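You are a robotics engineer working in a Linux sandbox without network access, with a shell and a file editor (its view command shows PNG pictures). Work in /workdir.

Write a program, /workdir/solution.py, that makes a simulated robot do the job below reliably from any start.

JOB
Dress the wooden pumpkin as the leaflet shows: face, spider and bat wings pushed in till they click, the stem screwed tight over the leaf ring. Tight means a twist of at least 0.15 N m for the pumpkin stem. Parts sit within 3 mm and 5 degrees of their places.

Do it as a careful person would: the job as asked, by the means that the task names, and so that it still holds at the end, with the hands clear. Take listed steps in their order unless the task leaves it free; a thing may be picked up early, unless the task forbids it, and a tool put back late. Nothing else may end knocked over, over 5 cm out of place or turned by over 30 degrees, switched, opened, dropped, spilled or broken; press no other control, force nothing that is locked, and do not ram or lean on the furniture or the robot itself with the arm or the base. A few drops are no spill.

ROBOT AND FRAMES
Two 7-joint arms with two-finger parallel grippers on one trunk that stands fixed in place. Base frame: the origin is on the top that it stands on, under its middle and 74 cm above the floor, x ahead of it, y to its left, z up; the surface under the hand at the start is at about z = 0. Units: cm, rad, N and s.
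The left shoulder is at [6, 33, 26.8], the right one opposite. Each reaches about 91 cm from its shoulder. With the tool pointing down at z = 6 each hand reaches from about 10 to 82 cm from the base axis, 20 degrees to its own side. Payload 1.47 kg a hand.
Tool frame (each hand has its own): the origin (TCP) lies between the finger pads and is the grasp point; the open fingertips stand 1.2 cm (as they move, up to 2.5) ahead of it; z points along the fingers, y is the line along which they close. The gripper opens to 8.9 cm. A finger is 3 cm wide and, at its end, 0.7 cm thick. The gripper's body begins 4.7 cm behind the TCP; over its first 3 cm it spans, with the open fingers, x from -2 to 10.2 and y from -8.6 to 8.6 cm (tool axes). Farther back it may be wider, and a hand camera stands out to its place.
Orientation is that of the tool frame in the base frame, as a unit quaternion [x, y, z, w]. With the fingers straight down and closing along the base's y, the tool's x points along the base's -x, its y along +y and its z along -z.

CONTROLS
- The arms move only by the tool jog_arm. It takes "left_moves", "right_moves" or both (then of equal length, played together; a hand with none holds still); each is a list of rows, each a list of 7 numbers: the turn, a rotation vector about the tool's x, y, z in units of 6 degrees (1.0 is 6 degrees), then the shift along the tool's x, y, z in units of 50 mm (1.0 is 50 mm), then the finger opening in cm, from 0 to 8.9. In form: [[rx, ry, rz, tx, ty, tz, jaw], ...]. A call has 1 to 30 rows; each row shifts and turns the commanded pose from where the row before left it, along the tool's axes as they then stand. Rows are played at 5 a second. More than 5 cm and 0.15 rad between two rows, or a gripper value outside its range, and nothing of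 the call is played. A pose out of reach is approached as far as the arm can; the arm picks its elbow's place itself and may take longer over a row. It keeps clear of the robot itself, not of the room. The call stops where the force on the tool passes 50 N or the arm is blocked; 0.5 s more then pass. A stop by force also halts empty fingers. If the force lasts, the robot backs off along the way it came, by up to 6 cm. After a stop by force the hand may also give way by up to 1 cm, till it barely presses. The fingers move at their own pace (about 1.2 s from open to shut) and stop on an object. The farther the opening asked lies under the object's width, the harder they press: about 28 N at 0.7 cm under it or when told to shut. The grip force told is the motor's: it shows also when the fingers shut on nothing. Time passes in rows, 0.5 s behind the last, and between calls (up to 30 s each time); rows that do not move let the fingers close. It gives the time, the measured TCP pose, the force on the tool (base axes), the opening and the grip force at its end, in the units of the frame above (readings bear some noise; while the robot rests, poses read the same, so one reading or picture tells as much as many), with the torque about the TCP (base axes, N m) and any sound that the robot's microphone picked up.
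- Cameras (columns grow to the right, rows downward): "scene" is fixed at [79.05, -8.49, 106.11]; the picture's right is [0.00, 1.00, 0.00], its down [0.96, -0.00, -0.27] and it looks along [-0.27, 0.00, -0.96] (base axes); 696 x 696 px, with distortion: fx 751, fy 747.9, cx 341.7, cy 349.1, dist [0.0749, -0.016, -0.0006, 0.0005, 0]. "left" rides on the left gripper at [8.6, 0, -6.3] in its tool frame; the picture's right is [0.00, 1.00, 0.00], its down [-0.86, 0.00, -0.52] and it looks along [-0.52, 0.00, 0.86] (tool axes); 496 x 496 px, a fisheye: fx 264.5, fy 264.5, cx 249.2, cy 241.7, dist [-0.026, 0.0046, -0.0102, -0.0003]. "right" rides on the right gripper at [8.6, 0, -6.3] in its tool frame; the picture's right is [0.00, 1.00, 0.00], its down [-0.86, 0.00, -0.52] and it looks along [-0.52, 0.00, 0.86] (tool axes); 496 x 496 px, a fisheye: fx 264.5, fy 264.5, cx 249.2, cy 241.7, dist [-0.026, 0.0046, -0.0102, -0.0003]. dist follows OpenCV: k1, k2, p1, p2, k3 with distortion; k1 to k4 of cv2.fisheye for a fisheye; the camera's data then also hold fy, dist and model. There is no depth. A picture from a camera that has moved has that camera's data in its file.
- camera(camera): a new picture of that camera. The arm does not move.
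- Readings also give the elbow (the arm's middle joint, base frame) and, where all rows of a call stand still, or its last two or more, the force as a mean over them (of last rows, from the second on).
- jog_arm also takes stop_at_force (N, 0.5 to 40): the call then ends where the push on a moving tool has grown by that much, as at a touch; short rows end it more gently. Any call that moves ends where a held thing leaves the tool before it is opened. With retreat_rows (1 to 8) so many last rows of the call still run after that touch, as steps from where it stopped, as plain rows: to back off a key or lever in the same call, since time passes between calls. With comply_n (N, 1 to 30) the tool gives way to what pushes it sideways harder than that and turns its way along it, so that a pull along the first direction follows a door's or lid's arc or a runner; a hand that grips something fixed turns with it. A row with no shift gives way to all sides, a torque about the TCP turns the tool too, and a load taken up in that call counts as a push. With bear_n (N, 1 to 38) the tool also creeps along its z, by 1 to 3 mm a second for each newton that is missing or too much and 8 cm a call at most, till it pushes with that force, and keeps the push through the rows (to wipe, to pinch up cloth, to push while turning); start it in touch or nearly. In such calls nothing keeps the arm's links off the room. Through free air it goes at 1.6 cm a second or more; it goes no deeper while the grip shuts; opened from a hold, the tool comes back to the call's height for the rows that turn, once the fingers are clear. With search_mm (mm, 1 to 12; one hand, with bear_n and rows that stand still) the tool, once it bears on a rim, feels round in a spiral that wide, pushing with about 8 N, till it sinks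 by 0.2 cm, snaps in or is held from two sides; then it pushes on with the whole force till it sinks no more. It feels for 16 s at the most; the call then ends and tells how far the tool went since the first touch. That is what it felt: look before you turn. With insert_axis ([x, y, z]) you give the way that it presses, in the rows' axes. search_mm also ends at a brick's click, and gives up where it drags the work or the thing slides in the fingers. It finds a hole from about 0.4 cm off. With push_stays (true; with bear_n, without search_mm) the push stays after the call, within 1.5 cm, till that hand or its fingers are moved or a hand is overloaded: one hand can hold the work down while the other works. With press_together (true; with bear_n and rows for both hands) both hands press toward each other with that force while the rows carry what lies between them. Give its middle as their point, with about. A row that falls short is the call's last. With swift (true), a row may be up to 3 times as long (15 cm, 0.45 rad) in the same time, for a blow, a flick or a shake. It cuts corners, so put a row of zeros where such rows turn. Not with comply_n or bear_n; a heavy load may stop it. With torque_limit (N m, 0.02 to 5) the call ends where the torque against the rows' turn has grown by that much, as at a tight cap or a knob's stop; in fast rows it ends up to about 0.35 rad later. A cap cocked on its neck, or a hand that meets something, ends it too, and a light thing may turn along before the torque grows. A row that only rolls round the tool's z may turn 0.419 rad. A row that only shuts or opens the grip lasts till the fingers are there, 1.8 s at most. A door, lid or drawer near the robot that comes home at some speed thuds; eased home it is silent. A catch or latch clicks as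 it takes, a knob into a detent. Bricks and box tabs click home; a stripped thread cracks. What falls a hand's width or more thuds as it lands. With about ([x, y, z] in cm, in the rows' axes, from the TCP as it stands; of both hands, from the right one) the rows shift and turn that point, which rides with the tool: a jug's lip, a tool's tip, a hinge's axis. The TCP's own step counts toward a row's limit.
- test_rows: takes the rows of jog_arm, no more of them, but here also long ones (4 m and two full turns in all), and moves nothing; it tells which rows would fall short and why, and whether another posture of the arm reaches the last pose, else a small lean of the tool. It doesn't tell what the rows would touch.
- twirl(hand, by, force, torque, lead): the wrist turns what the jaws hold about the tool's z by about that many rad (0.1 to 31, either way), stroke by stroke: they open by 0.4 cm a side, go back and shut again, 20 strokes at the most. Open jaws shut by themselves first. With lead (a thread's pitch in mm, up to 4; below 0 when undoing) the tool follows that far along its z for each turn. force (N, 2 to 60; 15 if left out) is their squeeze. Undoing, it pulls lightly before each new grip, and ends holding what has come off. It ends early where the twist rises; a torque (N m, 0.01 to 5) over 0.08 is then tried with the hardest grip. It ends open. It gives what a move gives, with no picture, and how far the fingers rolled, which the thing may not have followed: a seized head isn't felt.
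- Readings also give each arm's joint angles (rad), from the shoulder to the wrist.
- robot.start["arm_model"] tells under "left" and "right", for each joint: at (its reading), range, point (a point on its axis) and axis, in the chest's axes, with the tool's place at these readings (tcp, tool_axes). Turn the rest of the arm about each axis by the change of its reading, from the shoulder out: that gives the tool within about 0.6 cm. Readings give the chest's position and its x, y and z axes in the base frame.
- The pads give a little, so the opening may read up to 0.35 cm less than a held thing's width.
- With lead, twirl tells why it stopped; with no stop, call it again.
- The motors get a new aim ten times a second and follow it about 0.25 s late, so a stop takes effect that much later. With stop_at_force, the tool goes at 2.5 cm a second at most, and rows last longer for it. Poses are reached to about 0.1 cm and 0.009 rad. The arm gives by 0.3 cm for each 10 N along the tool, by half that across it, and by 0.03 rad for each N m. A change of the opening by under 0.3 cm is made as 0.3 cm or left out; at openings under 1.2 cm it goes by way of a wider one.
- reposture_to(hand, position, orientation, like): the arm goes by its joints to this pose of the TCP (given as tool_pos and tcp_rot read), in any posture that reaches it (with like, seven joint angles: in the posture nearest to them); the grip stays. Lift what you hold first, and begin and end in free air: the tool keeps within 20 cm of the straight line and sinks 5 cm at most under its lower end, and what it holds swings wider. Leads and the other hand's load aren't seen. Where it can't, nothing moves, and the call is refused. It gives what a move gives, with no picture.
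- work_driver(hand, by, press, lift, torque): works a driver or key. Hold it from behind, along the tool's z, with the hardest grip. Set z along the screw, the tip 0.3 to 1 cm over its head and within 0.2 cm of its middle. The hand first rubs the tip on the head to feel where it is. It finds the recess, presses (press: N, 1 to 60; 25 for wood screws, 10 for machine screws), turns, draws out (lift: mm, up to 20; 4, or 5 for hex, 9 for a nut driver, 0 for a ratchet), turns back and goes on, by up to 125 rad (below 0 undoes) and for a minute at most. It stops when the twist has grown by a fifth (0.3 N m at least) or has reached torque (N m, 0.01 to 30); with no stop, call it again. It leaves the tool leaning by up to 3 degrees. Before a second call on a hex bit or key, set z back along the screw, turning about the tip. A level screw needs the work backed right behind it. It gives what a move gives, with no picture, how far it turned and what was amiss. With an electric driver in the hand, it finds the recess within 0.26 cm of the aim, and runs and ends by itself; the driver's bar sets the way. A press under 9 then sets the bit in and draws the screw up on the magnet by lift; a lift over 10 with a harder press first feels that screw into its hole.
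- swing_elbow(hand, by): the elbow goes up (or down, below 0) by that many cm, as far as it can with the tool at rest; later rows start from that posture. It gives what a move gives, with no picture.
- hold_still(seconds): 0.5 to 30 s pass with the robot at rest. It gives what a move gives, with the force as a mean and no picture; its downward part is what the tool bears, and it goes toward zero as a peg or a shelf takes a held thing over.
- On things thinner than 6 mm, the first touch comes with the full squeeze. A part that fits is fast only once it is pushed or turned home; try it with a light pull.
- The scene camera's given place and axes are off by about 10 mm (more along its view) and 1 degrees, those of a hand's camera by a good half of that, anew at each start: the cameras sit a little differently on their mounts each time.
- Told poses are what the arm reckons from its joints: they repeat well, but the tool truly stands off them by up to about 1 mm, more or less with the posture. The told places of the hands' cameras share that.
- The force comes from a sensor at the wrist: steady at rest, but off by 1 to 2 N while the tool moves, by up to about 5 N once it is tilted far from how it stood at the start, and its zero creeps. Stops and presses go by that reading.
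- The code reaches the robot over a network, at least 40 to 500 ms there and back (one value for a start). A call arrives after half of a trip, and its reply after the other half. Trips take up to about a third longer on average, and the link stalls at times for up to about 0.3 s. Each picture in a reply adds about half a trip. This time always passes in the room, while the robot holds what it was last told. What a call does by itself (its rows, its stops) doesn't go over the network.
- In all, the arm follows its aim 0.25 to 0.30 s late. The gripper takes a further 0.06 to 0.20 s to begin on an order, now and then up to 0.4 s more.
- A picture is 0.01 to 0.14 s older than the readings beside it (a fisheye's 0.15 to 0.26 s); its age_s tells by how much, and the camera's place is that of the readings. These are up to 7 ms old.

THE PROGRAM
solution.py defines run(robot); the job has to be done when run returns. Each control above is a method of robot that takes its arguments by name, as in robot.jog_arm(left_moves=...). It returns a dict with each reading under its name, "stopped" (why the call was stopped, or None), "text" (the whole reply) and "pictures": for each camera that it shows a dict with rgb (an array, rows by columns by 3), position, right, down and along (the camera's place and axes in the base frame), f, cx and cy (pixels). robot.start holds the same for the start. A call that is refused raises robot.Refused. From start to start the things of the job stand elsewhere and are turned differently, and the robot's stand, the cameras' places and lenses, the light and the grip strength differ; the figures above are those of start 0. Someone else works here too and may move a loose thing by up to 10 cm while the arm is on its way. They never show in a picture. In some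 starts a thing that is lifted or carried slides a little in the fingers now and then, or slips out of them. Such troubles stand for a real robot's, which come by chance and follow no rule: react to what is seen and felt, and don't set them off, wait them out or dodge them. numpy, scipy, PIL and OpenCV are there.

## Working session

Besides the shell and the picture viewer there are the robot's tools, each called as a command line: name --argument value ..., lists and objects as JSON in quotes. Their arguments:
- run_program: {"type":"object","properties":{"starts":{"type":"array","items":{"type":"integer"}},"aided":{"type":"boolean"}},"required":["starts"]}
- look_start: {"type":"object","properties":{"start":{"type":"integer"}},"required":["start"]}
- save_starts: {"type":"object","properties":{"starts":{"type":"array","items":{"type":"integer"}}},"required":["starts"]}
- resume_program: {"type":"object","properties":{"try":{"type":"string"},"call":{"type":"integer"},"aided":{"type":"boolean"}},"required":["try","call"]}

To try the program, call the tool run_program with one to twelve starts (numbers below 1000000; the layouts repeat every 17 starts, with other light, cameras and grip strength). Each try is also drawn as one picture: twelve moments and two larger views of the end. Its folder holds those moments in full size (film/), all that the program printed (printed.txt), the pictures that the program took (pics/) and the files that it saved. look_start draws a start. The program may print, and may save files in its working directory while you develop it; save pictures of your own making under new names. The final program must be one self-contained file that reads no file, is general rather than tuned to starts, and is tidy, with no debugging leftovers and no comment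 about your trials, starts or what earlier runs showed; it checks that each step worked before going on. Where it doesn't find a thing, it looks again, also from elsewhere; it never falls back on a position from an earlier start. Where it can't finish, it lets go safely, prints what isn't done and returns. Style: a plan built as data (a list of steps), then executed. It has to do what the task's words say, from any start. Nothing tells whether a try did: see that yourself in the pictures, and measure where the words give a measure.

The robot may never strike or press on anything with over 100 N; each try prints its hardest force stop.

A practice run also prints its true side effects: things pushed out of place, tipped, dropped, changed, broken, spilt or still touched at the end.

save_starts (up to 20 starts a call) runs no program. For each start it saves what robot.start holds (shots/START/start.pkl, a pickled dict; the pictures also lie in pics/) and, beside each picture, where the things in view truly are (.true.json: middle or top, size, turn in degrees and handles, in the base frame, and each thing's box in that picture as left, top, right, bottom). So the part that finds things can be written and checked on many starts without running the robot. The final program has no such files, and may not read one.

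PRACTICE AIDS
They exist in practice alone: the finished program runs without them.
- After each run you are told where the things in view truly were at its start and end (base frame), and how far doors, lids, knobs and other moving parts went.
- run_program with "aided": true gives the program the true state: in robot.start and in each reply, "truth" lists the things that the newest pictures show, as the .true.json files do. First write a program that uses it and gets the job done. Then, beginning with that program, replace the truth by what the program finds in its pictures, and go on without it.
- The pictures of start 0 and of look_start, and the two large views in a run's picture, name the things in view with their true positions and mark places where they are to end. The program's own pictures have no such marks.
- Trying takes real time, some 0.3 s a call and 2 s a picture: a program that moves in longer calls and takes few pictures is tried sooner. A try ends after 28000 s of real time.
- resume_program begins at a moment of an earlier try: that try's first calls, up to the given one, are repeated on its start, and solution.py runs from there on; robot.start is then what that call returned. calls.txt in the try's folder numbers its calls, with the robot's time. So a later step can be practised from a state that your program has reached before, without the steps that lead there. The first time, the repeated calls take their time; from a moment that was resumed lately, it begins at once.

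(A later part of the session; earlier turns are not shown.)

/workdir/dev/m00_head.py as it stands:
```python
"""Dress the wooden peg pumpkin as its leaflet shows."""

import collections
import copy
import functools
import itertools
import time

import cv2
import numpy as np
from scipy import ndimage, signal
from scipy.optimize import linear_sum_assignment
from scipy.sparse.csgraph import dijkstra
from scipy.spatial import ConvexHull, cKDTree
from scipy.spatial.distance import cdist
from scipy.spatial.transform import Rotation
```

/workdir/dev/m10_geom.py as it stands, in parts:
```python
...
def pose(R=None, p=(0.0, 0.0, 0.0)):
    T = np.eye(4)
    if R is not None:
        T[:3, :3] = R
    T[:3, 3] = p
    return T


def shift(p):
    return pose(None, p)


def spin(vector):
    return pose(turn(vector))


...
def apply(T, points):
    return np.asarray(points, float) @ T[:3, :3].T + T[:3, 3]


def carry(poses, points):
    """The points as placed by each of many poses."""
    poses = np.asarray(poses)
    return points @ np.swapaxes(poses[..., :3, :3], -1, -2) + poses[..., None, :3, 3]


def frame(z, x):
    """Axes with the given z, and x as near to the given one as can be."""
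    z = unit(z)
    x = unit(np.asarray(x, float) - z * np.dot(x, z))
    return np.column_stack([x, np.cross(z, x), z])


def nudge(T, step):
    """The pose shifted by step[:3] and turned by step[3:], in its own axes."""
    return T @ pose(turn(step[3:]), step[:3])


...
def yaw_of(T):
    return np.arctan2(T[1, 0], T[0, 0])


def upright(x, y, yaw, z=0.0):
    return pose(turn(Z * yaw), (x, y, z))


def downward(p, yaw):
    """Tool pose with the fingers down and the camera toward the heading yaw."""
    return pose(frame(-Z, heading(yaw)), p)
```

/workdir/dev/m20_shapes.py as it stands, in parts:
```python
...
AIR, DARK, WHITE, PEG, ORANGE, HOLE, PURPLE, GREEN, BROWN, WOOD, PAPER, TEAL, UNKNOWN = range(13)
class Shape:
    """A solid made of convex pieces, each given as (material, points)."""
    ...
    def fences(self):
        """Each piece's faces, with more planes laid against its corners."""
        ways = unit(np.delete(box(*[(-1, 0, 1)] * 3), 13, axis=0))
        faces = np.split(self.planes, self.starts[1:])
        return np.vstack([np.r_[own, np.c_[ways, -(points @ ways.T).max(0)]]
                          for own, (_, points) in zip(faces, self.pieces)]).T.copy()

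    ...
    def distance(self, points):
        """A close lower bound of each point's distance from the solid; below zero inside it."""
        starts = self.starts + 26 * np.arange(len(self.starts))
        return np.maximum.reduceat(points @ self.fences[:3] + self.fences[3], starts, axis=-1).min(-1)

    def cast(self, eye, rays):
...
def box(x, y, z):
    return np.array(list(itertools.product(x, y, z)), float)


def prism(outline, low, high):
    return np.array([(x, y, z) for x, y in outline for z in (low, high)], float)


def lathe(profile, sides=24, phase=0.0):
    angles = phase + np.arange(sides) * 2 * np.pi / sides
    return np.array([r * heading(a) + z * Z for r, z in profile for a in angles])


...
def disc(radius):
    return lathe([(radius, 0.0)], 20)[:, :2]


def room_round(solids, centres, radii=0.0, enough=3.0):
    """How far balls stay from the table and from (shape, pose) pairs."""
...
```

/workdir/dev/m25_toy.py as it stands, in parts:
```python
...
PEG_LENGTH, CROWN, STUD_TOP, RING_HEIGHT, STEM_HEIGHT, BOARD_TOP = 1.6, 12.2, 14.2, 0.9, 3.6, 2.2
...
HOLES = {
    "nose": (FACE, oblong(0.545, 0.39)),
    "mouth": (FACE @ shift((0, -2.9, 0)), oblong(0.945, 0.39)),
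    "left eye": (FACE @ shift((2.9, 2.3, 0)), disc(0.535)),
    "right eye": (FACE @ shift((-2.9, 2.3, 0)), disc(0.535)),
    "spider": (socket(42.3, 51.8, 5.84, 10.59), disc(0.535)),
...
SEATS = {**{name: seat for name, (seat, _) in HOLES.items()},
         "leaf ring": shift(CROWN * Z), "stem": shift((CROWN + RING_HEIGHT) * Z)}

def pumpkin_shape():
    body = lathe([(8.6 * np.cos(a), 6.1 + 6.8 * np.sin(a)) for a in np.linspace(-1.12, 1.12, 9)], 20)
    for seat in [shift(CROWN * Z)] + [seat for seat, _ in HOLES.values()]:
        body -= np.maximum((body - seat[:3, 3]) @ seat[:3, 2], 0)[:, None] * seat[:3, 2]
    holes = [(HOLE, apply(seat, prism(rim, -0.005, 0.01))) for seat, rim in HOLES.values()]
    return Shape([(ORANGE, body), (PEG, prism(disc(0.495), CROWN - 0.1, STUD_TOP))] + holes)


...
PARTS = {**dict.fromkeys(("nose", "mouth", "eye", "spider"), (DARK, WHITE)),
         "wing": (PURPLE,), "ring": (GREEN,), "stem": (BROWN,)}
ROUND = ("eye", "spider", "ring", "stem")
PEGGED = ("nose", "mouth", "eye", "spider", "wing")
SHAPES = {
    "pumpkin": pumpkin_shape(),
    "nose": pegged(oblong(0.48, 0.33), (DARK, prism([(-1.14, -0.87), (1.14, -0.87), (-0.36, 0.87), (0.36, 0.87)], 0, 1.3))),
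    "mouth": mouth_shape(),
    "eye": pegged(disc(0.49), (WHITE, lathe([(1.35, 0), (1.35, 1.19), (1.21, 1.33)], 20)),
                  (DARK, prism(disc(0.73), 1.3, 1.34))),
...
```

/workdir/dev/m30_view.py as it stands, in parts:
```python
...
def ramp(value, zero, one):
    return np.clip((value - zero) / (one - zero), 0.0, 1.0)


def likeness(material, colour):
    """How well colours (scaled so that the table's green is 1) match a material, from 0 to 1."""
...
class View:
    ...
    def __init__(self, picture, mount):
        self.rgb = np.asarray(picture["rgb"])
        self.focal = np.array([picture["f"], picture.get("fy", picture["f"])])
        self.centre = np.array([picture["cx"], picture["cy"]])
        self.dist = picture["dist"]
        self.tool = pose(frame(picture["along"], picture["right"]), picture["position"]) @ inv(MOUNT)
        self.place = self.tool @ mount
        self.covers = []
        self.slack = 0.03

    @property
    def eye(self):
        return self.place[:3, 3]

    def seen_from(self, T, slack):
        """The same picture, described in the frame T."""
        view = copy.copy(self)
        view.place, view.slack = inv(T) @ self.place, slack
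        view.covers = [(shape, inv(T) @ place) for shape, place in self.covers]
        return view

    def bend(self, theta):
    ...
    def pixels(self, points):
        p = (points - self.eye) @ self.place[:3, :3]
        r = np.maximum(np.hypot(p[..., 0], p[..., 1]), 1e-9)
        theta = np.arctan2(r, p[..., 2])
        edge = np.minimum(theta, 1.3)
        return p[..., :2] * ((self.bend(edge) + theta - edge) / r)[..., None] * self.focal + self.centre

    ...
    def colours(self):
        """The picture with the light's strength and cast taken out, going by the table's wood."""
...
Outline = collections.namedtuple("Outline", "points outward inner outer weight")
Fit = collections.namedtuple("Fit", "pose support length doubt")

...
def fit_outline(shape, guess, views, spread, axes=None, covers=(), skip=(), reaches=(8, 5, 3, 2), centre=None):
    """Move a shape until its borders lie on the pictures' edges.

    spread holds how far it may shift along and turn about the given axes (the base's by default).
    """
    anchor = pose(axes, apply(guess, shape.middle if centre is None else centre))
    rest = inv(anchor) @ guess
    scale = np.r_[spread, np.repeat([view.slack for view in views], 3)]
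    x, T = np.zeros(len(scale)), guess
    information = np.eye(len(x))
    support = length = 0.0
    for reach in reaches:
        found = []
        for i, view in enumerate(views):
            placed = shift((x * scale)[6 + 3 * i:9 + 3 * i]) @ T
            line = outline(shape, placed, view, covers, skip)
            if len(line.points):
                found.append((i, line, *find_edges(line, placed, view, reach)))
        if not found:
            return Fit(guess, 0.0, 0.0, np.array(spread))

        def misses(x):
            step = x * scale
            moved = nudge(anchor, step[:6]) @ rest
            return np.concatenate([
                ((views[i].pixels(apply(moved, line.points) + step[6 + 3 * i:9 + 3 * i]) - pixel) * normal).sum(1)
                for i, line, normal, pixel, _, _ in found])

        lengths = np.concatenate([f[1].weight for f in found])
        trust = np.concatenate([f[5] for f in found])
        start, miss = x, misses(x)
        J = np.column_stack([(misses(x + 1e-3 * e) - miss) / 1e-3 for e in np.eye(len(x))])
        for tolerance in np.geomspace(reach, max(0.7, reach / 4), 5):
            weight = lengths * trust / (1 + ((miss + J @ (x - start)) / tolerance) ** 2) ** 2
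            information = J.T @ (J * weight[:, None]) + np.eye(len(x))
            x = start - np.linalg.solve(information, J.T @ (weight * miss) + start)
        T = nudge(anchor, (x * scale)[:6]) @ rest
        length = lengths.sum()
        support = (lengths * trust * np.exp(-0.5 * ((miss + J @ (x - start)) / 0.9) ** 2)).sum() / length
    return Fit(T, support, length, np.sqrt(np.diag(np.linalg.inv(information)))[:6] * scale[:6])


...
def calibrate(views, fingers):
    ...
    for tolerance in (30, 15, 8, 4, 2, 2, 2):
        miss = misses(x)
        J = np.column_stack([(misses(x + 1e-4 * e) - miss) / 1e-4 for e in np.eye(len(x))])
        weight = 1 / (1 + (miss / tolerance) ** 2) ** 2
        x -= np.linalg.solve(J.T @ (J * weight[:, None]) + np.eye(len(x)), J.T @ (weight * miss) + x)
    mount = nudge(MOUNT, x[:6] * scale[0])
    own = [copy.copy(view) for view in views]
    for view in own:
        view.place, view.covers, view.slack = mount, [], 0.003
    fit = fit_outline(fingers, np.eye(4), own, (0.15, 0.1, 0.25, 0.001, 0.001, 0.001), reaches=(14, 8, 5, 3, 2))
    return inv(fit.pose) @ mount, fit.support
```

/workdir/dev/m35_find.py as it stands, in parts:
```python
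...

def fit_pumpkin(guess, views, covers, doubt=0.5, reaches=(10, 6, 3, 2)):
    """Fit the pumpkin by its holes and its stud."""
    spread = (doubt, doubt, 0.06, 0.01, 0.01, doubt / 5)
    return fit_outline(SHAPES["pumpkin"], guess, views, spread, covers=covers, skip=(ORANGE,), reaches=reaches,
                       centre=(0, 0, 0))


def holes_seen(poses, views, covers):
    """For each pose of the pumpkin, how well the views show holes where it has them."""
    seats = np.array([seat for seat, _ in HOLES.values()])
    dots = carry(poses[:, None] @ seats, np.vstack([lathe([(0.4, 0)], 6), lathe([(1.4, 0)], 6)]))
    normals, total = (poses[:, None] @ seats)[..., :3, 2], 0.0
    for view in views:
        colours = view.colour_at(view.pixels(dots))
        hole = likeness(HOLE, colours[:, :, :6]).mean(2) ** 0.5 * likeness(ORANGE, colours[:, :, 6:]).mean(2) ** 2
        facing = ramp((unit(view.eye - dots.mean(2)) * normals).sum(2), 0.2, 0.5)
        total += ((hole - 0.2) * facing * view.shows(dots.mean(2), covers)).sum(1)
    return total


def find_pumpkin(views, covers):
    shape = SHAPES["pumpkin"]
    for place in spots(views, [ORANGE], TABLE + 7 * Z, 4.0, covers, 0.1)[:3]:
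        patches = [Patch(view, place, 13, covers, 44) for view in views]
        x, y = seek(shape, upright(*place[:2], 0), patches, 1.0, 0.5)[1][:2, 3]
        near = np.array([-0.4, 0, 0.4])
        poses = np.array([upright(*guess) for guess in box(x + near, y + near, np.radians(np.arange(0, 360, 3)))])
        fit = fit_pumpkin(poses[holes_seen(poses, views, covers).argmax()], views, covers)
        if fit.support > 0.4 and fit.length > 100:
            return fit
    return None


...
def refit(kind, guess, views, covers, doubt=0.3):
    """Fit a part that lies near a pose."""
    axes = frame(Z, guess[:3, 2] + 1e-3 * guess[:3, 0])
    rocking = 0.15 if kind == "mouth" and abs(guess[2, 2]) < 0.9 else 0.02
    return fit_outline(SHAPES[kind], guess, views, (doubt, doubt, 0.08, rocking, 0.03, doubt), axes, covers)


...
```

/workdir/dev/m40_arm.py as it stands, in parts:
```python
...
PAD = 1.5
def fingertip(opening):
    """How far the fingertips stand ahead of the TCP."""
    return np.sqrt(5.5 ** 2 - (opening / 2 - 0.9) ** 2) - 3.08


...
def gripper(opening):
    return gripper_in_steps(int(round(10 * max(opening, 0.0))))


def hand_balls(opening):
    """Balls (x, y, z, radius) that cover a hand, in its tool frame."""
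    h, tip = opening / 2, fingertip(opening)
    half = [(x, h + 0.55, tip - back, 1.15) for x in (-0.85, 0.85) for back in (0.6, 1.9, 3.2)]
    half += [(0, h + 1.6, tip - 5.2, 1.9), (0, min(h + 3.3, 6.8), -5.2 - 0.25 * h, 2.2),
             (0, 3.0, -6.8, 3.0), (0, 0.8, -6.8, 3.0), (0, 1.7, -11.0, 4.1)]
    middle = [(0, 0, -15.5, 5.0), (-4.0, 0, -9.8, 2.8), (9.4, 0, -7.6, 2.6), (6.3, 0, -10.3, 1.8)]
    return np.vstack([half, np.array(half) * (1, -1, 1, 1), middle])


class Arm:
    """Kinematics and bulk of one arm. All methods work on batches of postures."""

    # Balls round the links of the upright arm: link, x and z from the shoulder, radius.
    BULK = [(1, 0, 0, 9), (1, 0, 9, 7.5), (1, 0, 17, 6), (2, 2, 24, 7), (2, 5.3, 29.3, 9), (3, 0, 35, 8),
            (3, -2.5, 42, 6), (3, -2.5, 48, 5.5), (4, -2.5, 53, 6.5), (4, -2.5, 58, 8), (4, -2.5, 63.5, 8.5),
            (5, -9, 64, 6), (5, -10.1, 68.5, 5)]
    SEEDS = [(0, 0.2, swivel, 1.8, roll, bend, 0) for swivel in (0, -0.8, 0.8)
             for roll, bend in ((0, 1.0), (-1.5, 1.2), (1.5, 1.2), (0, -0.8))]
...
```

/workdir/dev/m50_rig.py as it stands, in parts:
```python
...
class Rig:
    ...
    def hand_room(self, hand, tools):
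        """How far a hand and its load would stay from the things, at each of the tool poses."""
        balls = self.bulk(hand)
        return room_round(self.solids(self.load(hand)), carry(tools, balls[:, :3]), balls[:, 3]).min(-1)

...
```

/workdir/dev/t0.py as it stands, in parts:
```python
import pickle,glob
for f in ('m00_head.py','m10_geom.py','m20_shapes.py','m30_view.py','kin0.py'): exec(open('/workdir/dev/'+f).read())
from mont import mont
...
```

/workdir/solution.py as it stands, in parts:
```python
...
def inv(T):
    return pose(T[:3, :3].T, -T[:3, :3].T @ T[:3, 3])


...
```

```bash
cd /workdir/dev; cp -r /workdir/dev /tmp/dev_bak_0830; python - <<'E'
def sub(f,a,b,n=1):
    s=open(f).read(); assert s.count(a)>=1,(f,a); open(f,'w').write(s.replace(a,b))
sub('m00_head.py','import collections\n','import collections\nimport contextlib\n')
# chunked distances
sub('m20_shapes.py','''        return np.maximum.reduceat(points @ self.fences[:3] + self.fences[3], starts, axis=-1).min(-1)
''','''        return np.concatenate([np.maximum.reduceat(some @ self.fences[:3] + self.fences[3], starts, axis=-1).min(-1)
                               for some in np.array_split(points, len(points) // 500 + 1)])
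''')
# slack along the line of sight
sub('m30_view.py','''        self.slack = 0.03
''','''        self.slack = (0.03, 0.03, 0.3)  # how far things may seem displaced, across and along the line of sight
''')
sub('m30_view.py','''    scale = np.r_[spread, np.repeat([view.slack for view in views], 3)]
    x, T = np.zeros(len(scale)), guess
''','''    slacks = np.array([frame(anchor[:3, 3] - view.eye, view.place[:3, 0]) * view.slack for view in views])
    x, T = np.zeros(6 + 3 * len(views)), guess
''')
sub('m30_view.py','''            placed = shift((x * scale)[6 + 3 * i:9 + 3 * i]) @ T
''','''            placed = shift(slacks[i] @ x[6 + 3 * i:9 + 3 * i]) @ T
''')
sub('m30_view.py','''            step = x * scale
            moved = nudge(anchor, step[:6]) @ rest
            return np.concatenate([
                ((views[i].pixels(apply(moved, line.points) + step[6 + 3 * i:9 + 3 * i]) - pixel) * normal).sum(1)
                for i, line, normal, pixel, _, _ in found])
''','''            moved, slips = nudge(anchor, x[:6] * spread) @ rest, (slacks * x[6:].reshape(-1, 1, 3)).sum(2)
            return np.concatenate([((views[i].pixels(apply(moved, line.points) + slips[i]) - pixel) * normal).sum(1)
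                                   for i, line, normal, pixel, _, _ in found])
''')
sub('m30_view.py','T = nudge(anchor, (x * scale)[:6]) @ rest','T = nudge(anchor, x[:6] * spread) @ rest')
sub('m30_view.py','''    return Fit(T, support, length, np.sqrt(np.diag(np.linalg.inv(information)))[:6] * scale[:6])''','''    return Fit(support, length, T)''')
sub('m30_view.py','''Fit(guess, 0.0, 0.0, np.array(spread))''','''Fit(0.0, 0.0, guess)''')
sub('m30_view.py','''"pose support length doubt"''','''"support length pose"''')
sub('m30_view.py','''    information = np.eye(len(x))
''','')
sub('m30_view.py','mount, [], 0.003','mount, [], (0.003,) * 3')
sub('m30_view.py','''    def seen_from(self, T, slack):
        """The same picture, described in the frame T."""
        view = copy.copy(self)
        view.place, view.slack = inv(T) @ self.place, slack
        view.covers = [(shape, inv(T) @ place) for shape, place in self.covers]
        return view
''','''    def showing(self, shape, slack):
        """The same picture, with a held shape no longer counted as being in the way."""
        view = copy.copy(self)
        view.covers = [cover for cover in self.covers if cover[0] is not shape]
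        view.slack = (slack, slack, 0.4)
        return view
''')
# dressed pumpkin
sub('m25_toy.py','''def pumpkin_shape():
    body = lathe([(8.6 * np.cos(a), 6.1 + 6.8 * np.sin(a)) for a in np.linspace(-1.12, 1.12, 9)], 20)
    for seat in [shift(CROWN * Z)] + [seat for seat, _ in HOLES.values()]:
        body -= np.maximum((body - seat[:3, 3]) @ seat[:3, 2], 0)[:, None] * seat[:3, 2]
    holes = [(HOLE, apply(seat, prism(rim, -0.005, 0.01))) for seat, rim in HOLES.values()]
    return Shape([(ORANGE, body), (PEG, prism(disc(0.495), CROWN - 0.1, STUD_TOP))] + holes)
''','''def kind_of(name):
    return name.split()[-1]


@functools.lru_cache(maxsize=None)
def pumpkin_shape(fitted):
    """The pumpkin with the named parts on it."""
    body = lathe([(8.6 * np.cos(a), 6.1 + 6.8 * np.sin(a)) for a in np.linspace(-1.12, 1.12, 9)], 20)
    for seat in [shift(CROWN * Z)] + [seat for seat, _ in HOLES.values()]:
        body -= np.maximum((body - seat[:3, 3]) @ seat[:3, 2], 0)[:, None] * seat[:3, 2]
    pieces = [(ORANGE, body), (PEG, prism(disc(0.495), CROWN - 0.1, STUD_TOP))]
    pieces += [(HOLE, apply(seat, prism(rim, -0.005, 0.01))) for name, (seat, rim) in HOLES.items() if name not in fitted]
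    for name in fitted:
        own = [(UNKNOWN, prism(disc(2.9), 0, 0.8)), (GREEN, prism(disc(2.0), 0.8, RING_HEIGHT))]
        own = own if name == "leaf ring" else SHAPES[kind_of(name)].pieces
        pieces += [(material, apply(SEATS[name], points)) for material, points in own if material != PEG]
    return Shape(pieces)
''')
sub('m25_toy.py','''    "pumpkin": pumpkin_shape(),
''','')
sub('m35_find.py','''def fit_pumpkin(guess, views, covers, doubt=0.5, reaches=(10, 6, 3, 2)):
    """Fit the pumpkin by its holes and its stud."""
    spread = (doubt, doubt, 0.06, 0.01, 0.01, doubt / 5)
    return fit_outline(SHAPES["pumpkin"], guess, views, spread, covers=covers, skip=(ORANGE,), reaches=reaches,
                       centre=(0, 0, 0))


def holes_seen(poses, views, covers):
    """For each pose of the pumpkin, how well the views show holes where it has them."""
''','''def fit_pumpkin(fitted, guess, views, covers):
    """Fit the pumpkin by its holes, its stud and the parts that are on it."""
    return fit_outline(pumpkin_shape(fitted), upright(*guess[:2, 3], yaw_of(guess)), views,
                       (0.3, 0.3, 0.05, 0.003, 0.003, 0.08), covers=covers, skip=(ORANGE, GREEN),
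                       reaches=(10, 6, 3, 2), centre=(0, 0, 0))


def holes_seen(fitted, poses, views, covers):
    """For each pose of the pumpkin, how well the views show holes or parts where it has them."""
''')
sub('m35_find.py','''        hole = likeness(HOLE, colours[:, :, :6]).mean(2) ** 0.5 * likeness(ORANGE, colours[:, :, 6:]).mean(2) ** 2
''','''        rim = np.where([name in fitted for name in HOLES], 0.7, likeness(ORANGE, colours[:, :, 6:]).mean(2) ** 2)
        hole = likeness(HOLE, colours[:, :, :6]).mean(2) ** 0.5 * rim
''')
sub('m35_find.py','''def find_pumpkin(views, covers):
    shape = SHAPES["pumpkin"]''','''def find_pumpkin(fitted, views, covers):
    shape = pumpkin_shape(())''')
sub('m35_find.py','''fit_pumpkin(poses[holes_seen(poses, views, covers).argmax()], views, covers)
        if fit.support > 0.4 and fit.length > 100:
            return fit
''','''fit_pumpkin(fitted, poses[holes_seen(fitted, poses, views, covers).argmax()], views, covers)
        if fit.support > 0.4 and fit.length > 100:
            return fit.pose
''')
sub('m35_find.py','''0.9 else 0.02
''','''0.9 else 0.01
''')
sub('m35_find.py','(doubt, doubt, 0.08, rocking, 0.03, doubt)','(doubt, doubt, 0.05, rocking, 0.01, doubt)')
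# finer fingers
sub('m40_arm.py','''    half = [(x, h + 0.55, tip - back, 1.15) for x in (-0.85, 0.85) for back in (0.6, 1.9, 3.2)]
''','''    half = [(x, h + y, tip - 0.1, 0.1) for x in (-1.35, 1.35) for y in (0.15, 0.6)]
    half += [(x, h + 0.35, tip - 0.38, 0.38) for x in (-1.13, -0.57, 0, 0.57, 1.13)]
    half += [(x, h + 0.35, tip - back, 0.4) for x in (-1.13, 1.13) for back in (1.0, 1.6, 2.3, 3.0)]
    half += [(x, h + 0.8, tip - back, 0.62) for x in (-0.3, 0.3) for back in (1.6, 2.4, 3.2)]
''')
sub('m40_arm.py','''class Arm:''','''def hand_room(solids, tools, openings):
    """How far an empty hand stays from the table and the solids, for each tool pose with its opening."""
    room, openings = np.zeros(len(tools)), np.broadcast_to(openings, len(tools))
    for opening in np.unique(openings):
        balls, rows = hand_balls(opening), openings == opening
        room[rows] = room_round(solids, carry(tools[rows], balls[:, :3]), balls[:, 3], 2.0).min(-1)
    return room


class Arm:''')
E
cat > m45_grip.py <<'E'
# ---------------------------------------------------------------- ways to hold a part


def peg_pinches(x, y, top):
    return [(axis, (-x, x), (-y, y), (-PEG_LENGTH, high)) for axis, high in ((X, 0), (Y, 0), (Z, top))]


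def round_pinch(radius, low, high):
    return X, (-radius, radius), (0, 0), (low, high)


# Blocks inside each part that the pads can press from two sides: the closing axis and the ranges of x, y and z.
PINCHES = {
    "nose": [(Y, (-0.36, 0.36), (-0.87, 0.87), (0, 1.3)), *peg_pinches(0.48, 0.33, 1.3)],
    "mouth": [(X, (-2.77, 2.77), (0.1, 1.1), (0, 1.3)), (Y, (-0.3, 0.3), (-1.2, 1.2), (0, 1.3)),
              *[(Z, (1.6 * s, 2.6 * s), (0, 0.7), (0, 1.33)) for s in (-1, 1)], *peg_pinches(0.88, 0.34, 1.33)],
    "eye": [round_pinch(1.33, 0, 1.2), round_pinch(0.49, -PEG_LENGTH, 0), peg_pinches(0.33, 0.33, 1.33)[2]],
    "spider": [round_pinch(1.29, 0, 1.1), round_pinch(0.49, -PEG_LENGTH, 0), peg_pinches(0.25, 0.25, 1.9)[2]],
    "wing": [(X, (-0.6, 0.6), (-0.6, 1.2), (1.5, 4.5)), peg_pinches(0.4, 0.6, 0)[1]],
    "ring": [round_pinch(2.82, 0, RING_HEIGHT)],
    "stem": [round_pinch(1.25, 1.8, STEM_HEIGHT), round_pinch(1.25, 0, 1.4)],
}
# How high over a part's base the fingers have to stay while they fit it.
FREE_FOOT = {**dict.fromkeys(PEGGED, 0.33), "wing": 1.2, "ring": 0.17, "stem": 1.7}
# In how many ways a part may be turned on its seat.
TURNS = {**dict.fromkeys(PEGGED, 1), "eye": 24, "ring": 6, "stem": 12}
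LETTING_GO = 0.9
GRIP = np.dtype([("tool", float, (4, 4)), ("width", float), ("opening", float), ("cost", float),
                 ("fitting", bool), ("passing", bool)])


def rate_grip(kind, block, width, tool):
    """The cost of a grip on a block, and whether it may serve to fit the part or to pass it on; None if it is none."""
    tip = fingertip(width)
    x, y, z = apply(inv(tool), SHAPES[kind].skin).T
    under = (np.abs(x) < PAD + 0.27) & (z < tip + 0.27)
    if (under & (np.abs(y) > width / 2 + 0.1)).any() or z.min() < -4.0:
        return None
    x, _, z = apply(inv(tool), block).T
    inset = np.minimum(PAD - np.abs(x), tip - z)
    if inset.max() < 0.38:
        return None
    span = np.hypot(np.ptp(x[inset > 0.1]), np.ptp(z[inset > 0.1]))
    heights = apply(tool, box((-PAD, PAD), (0,), (tip - 4, tip)))[:, 2]
    fitting = heights.min() > FREE_FOOT[kind] and tool[2, 2] < -0.85
    cost = 2 * ramp(inset.max(), 0.8, 0.3) + 2 * ramp(span, 1.2, 0.2) - 0.15 * span + 0.2 * abs(x.mean())
    return cost + fitting * 2.5 * np.hypot(*tool[:2, 2]), fitting, heights.max() < FREE_FOOT[kind] - 0.4


@functools.lru_cache(maxsize=None)
def grips(kind):
    """Tool poses, in a part's frame, in which the fingers hold it."""
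    rows = []
    for axis, *ranges in PINCHES[kind]:
        block = np.unique(box(*[np.linspace(*ends, 9) for ends in ranges]), axis=0)
        width = np.ptp(block @ axis)
        level = pose(frame(np.roll(axis, 1), np.roll(axis, 2)), block.mean(0))
        rolls = [spin(Z * k * np.pi / 12) for k in range(12 if kind in ROUND and axis[0] else 1)]
        for angle, aside, depth in box(np.arange(24) * np.pi / 12, (-1.3, -1, -0.6, 0, 0.6, 1, 1.3),
                                       (0.05, 0.2, 0.26, 0.5, 0.8, 1.3)):
            tool = level @ spin(Y * angle) @ shift((aside, 0, depth - fingertip(width)))
            rating = rate_grip(kind, block, width, tool)
            if rating:
                cost, *uses = rating
                rows += [(roll @ tool * (flip, flip, 1, 1), width, width + slack, cost + extra, *uses)
                         for roll in rolls for flip in (1, -1) for slack, extra in ((1.4, 0.0), (0.7, 0.8))]
    return np.array(rows, GRIP).view(np.recarray)


def cheapest(options, count):
    """The cheapest grips, only one for each way of turning the hand."""
    options = options[np.argsort(options.cost, kind="stable")]
    looks = np.round(options.tool[:, :3, :3].reshape(-1, 9) * 9.3).astype(int)
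    return options[np.sort(np.unique(looks, axis=0, return_index=True)[1])[:count]]


def seats_of(name):
    count = TURNS[kind_of(name)]
    return np.array([SEATS[name] @ spin(Z * 2 * np.pi * k / count) for k in range(count)])


def facing(T):
    """The heading of a pose's z axis."""
    return np.arctan2(T[1, 2], T[0, 2])


def handle(fitted):
    """The TCP's height and the width where the pumpkin is held from above."""
    width = 2.5 if "stem" in fitted else 1.0
    return CROWN + RING_HEIGHT * ("leaf ring" in fitted) + 0.25 + fingertip(width), width


def seat_room(name, fitted, tool, width):
    """For each turn of a part on its seat, how far the hand stays from the pumpkin and the hand that holds that."""
    tools = seats_of(name) @ tool
    pumpkin = [(pumpkin_shape(tuple(each for each in fitted if each != name)), np.eye(4))]
    room = np.minimum(hand_room(pumpkin, tools, width), hand_room(pumpkin, tools, width + LETTING_GO))
    if name in HOLES:
        height, thickness = handle(fitted)
        holders = [downward(height * Z, facing(SEATS[name]) + side * np.pi / 2) for side in (-1, 1)]
        room = np.minimum(room, np.max([hand_room([(gripper(thickness), T)], tools, width) for T in holders], 0) - 0.7)
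    return np.where(tools[:, 2, 2] < -0.25, room, -1.0)


def takeovers(options, tool, width):
    """Those of the grips with which a second hand can take a part that is held with the given tool pose."""
    aloft = shift(50 * Z)
    giver = [(gripper(opening), aloft @ tool) for opening in (width, width + LETTING_GO)]
    room = np.min([hand_room(giver, aloft @ options.tool @ shift(-back * Z), opening)
                   for back, opening in ((0, options.width), (0, options.opening), (3, options.opening))], axis=0)
    return options[room > 0.35]
E
cat > a31.py <<'E'
from t1 import *
for k in PARTS:
    t0=time.time(); g=grips(k); print(k,len(g),g.fitting.sum(),g.passing.sum(),'%.1fs'%(time.time()-t0),len(SHAPES[k].skin))
    for m in (g.fitting,g.passing):
        for o in cheapest(g[m],2): print('   ',o.tool[:3,3],o.tool[:3,2],o.width,'%.2f'%o.cost)
names=['nose','mouth','left eye','right eye','leaf ring','stem','spider','left wing','right wing']
for i,n in enumerate(names):
    g=grips(kind_of(n)); t0=time.time(); c=cheapest(g[g.fitting],24)
    print(n,np.array([seat_room(n,tuple(names[:i]),o.tool,o.width).max() for o in c]),'%.1fs'%(time.time()-t0))
E
python a31.py
```

```text
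nose 9096 148 4868 0.3s 471
    [-0.    0.    2.87] [ 0.  0. -1.] 1.74 0.31
    [-0.    0.    2.87] [ 0.  0. -1.] 1.74 0.31
    [-0.77  0.77 -0.15] [ 0.71 -0.71  0.  ] 2.9000000000000004 -0.24
    [-0.77  0.77 -0.15] [ 0.71 -0.71  0.  ] 2.9000000000000004 -0.24
mouth 15800 296 4884 0.6s 1465
    [-0.    0.6   2.54] [ 0. -0. -1.] 5.54 -0.16
    [-0.    0.6   2.54] [ 0. -0. -1.] 5.54 -0.16
    [ 0.77  0.77 -0.14] [-0.71 -0.71  0.  ] 2.93 -0.37
    [ 0.77  0.77 -0.14] [-0.71 -0.71  0.  ] 2.93 -0.37
eye 43584 912 8256 0.4s 967
    [0.   0.   2.74] [ 0. -0. -1.] 2.66 0.79
    [0.   0.   2.74] [ 0. -0. -1.] 2.66 0.79
    [-1.12  1.12 -0.14] [ 0.71 -0.71  0.  ] 2.93 -0.20
    [-1.12  1.12 -0.14] [ 0.71 -0.71  0.  ] 2.93 -0.20
spider 43056 672 4416 0.4s 883
    [0.   0.   2.76] [ 0. -0. -1.] 2.58 1.42
    [0.   0.   2.76] [ 0. -0. -1.] 2.58 1.42
    [ 0.  -0.6 -2.7] [0. 0. 1.] 0.98 -0.06
    [ 0.  -0.6 -2.7] [0. 0. 1.] 0.98 -0.06
wing 4648 768 616 0.2s 2450
    [0.   0.3  4.11] [ 0. -0. -1.] 1.2 -0.48
    [0.   0.3  4.11] [ 0. -0. -1.] 1.2 -0.48
    [ 0.56  0.   -2.88] [-0.26  0.    0.97] 1.2 -0.22
    [ 0.56  0.   -2.88] [-0.26  0.    0.97] 1.2 -0.22
ring 33504 1008 0 0.2s 1046
    [-0.    0.    2.26] [ 0. -0. -1.] 5.64 1.55
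    [-0.    0.    2.26] [ 0. -0. -1.] 5.64 1.55
stem 75840 5136 5664 0.5s 634
    [0.   0.   4.31] [ 0. -0. -1.] 2.5 -0.24
    [0.   0.   4.31] [ 0. -0. -1.] 2.5 -0.24
    [ 0.   -0.   -1.21] [0. 0. 1.] 2.5 0.14
    [ 0.   -0.   -1.21] [0. 0. 1.] 2.5 0.14
nose [0.45 0.45 0.4  0.4  0.4  0.4  0.42 0.42 0.42 0.42] 0.0s
mouth [ 0.45 -0.27 -0.35 -0.35  0.4  -2.92 -1.47  0.4  -0.35 -0.35 -0.35 -0.35 -1.   -1.   -3.94  0.42 -0.35 -0.35 -0.35 -0.35] 0.0s
left eye [0.34 0.34 0.34 0.34 0.34 0.34 0.34 0.34 0.34 0.34 0.34 0.34 0.34 0.34 0.34 0.34 0.34 0.34 0.34 0.34 0.34 0.34 0.34 0.34] 0.1s
right eye [0.34 0.34 0.34 0.34 0.34 0.34 0.34 0.34 0.34 0.34 0.34 0.34 0.34 0.34 0.34 0.34 0.34 0.34 0.34 0.34 0.34 0.34 0.34 0.34] 0.1s
leaf ring [0.19 0.19 0.19 0.19 0.19 0.19 0.19 0.19 0.19 0.19 0.19 0.19 0.19 0.19 0.19 0.19 0.19 0.19 0.19 0.19 0.19 0.19 0.19 0.19] 0.0s
stem [1.24 1.24 1.21 1.21 1.24 1.24 1.21 1.21 1.24 1.24 1.21 1.21 1.24 1.24 1.21 1.21 1.24 1.24 1.21 1.21 1.24 1.24 1.21 1.21] 0.0s
spider [-3.54  0.35 -3.08  0.35 -0.69  0.35  0.03  0.03 -0.79 -0.79 -1.77 -1.77 -1.9  -1.9  -1.77 -1.77 -0.79 -0.79  0.03  0.03  0.35 -0.69  0.35 -3.08] 0.0s
left wing [ 1.3   1.3  -1.   -1.    1.3   1.3  -1.   -1.   -1.62  1.3 ] 0.0s
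right wing [ 1.3   1.3  -1.   -1.    1.3   1.3  -1.   -1.   -1.62  1.3 ] 0.0s
```

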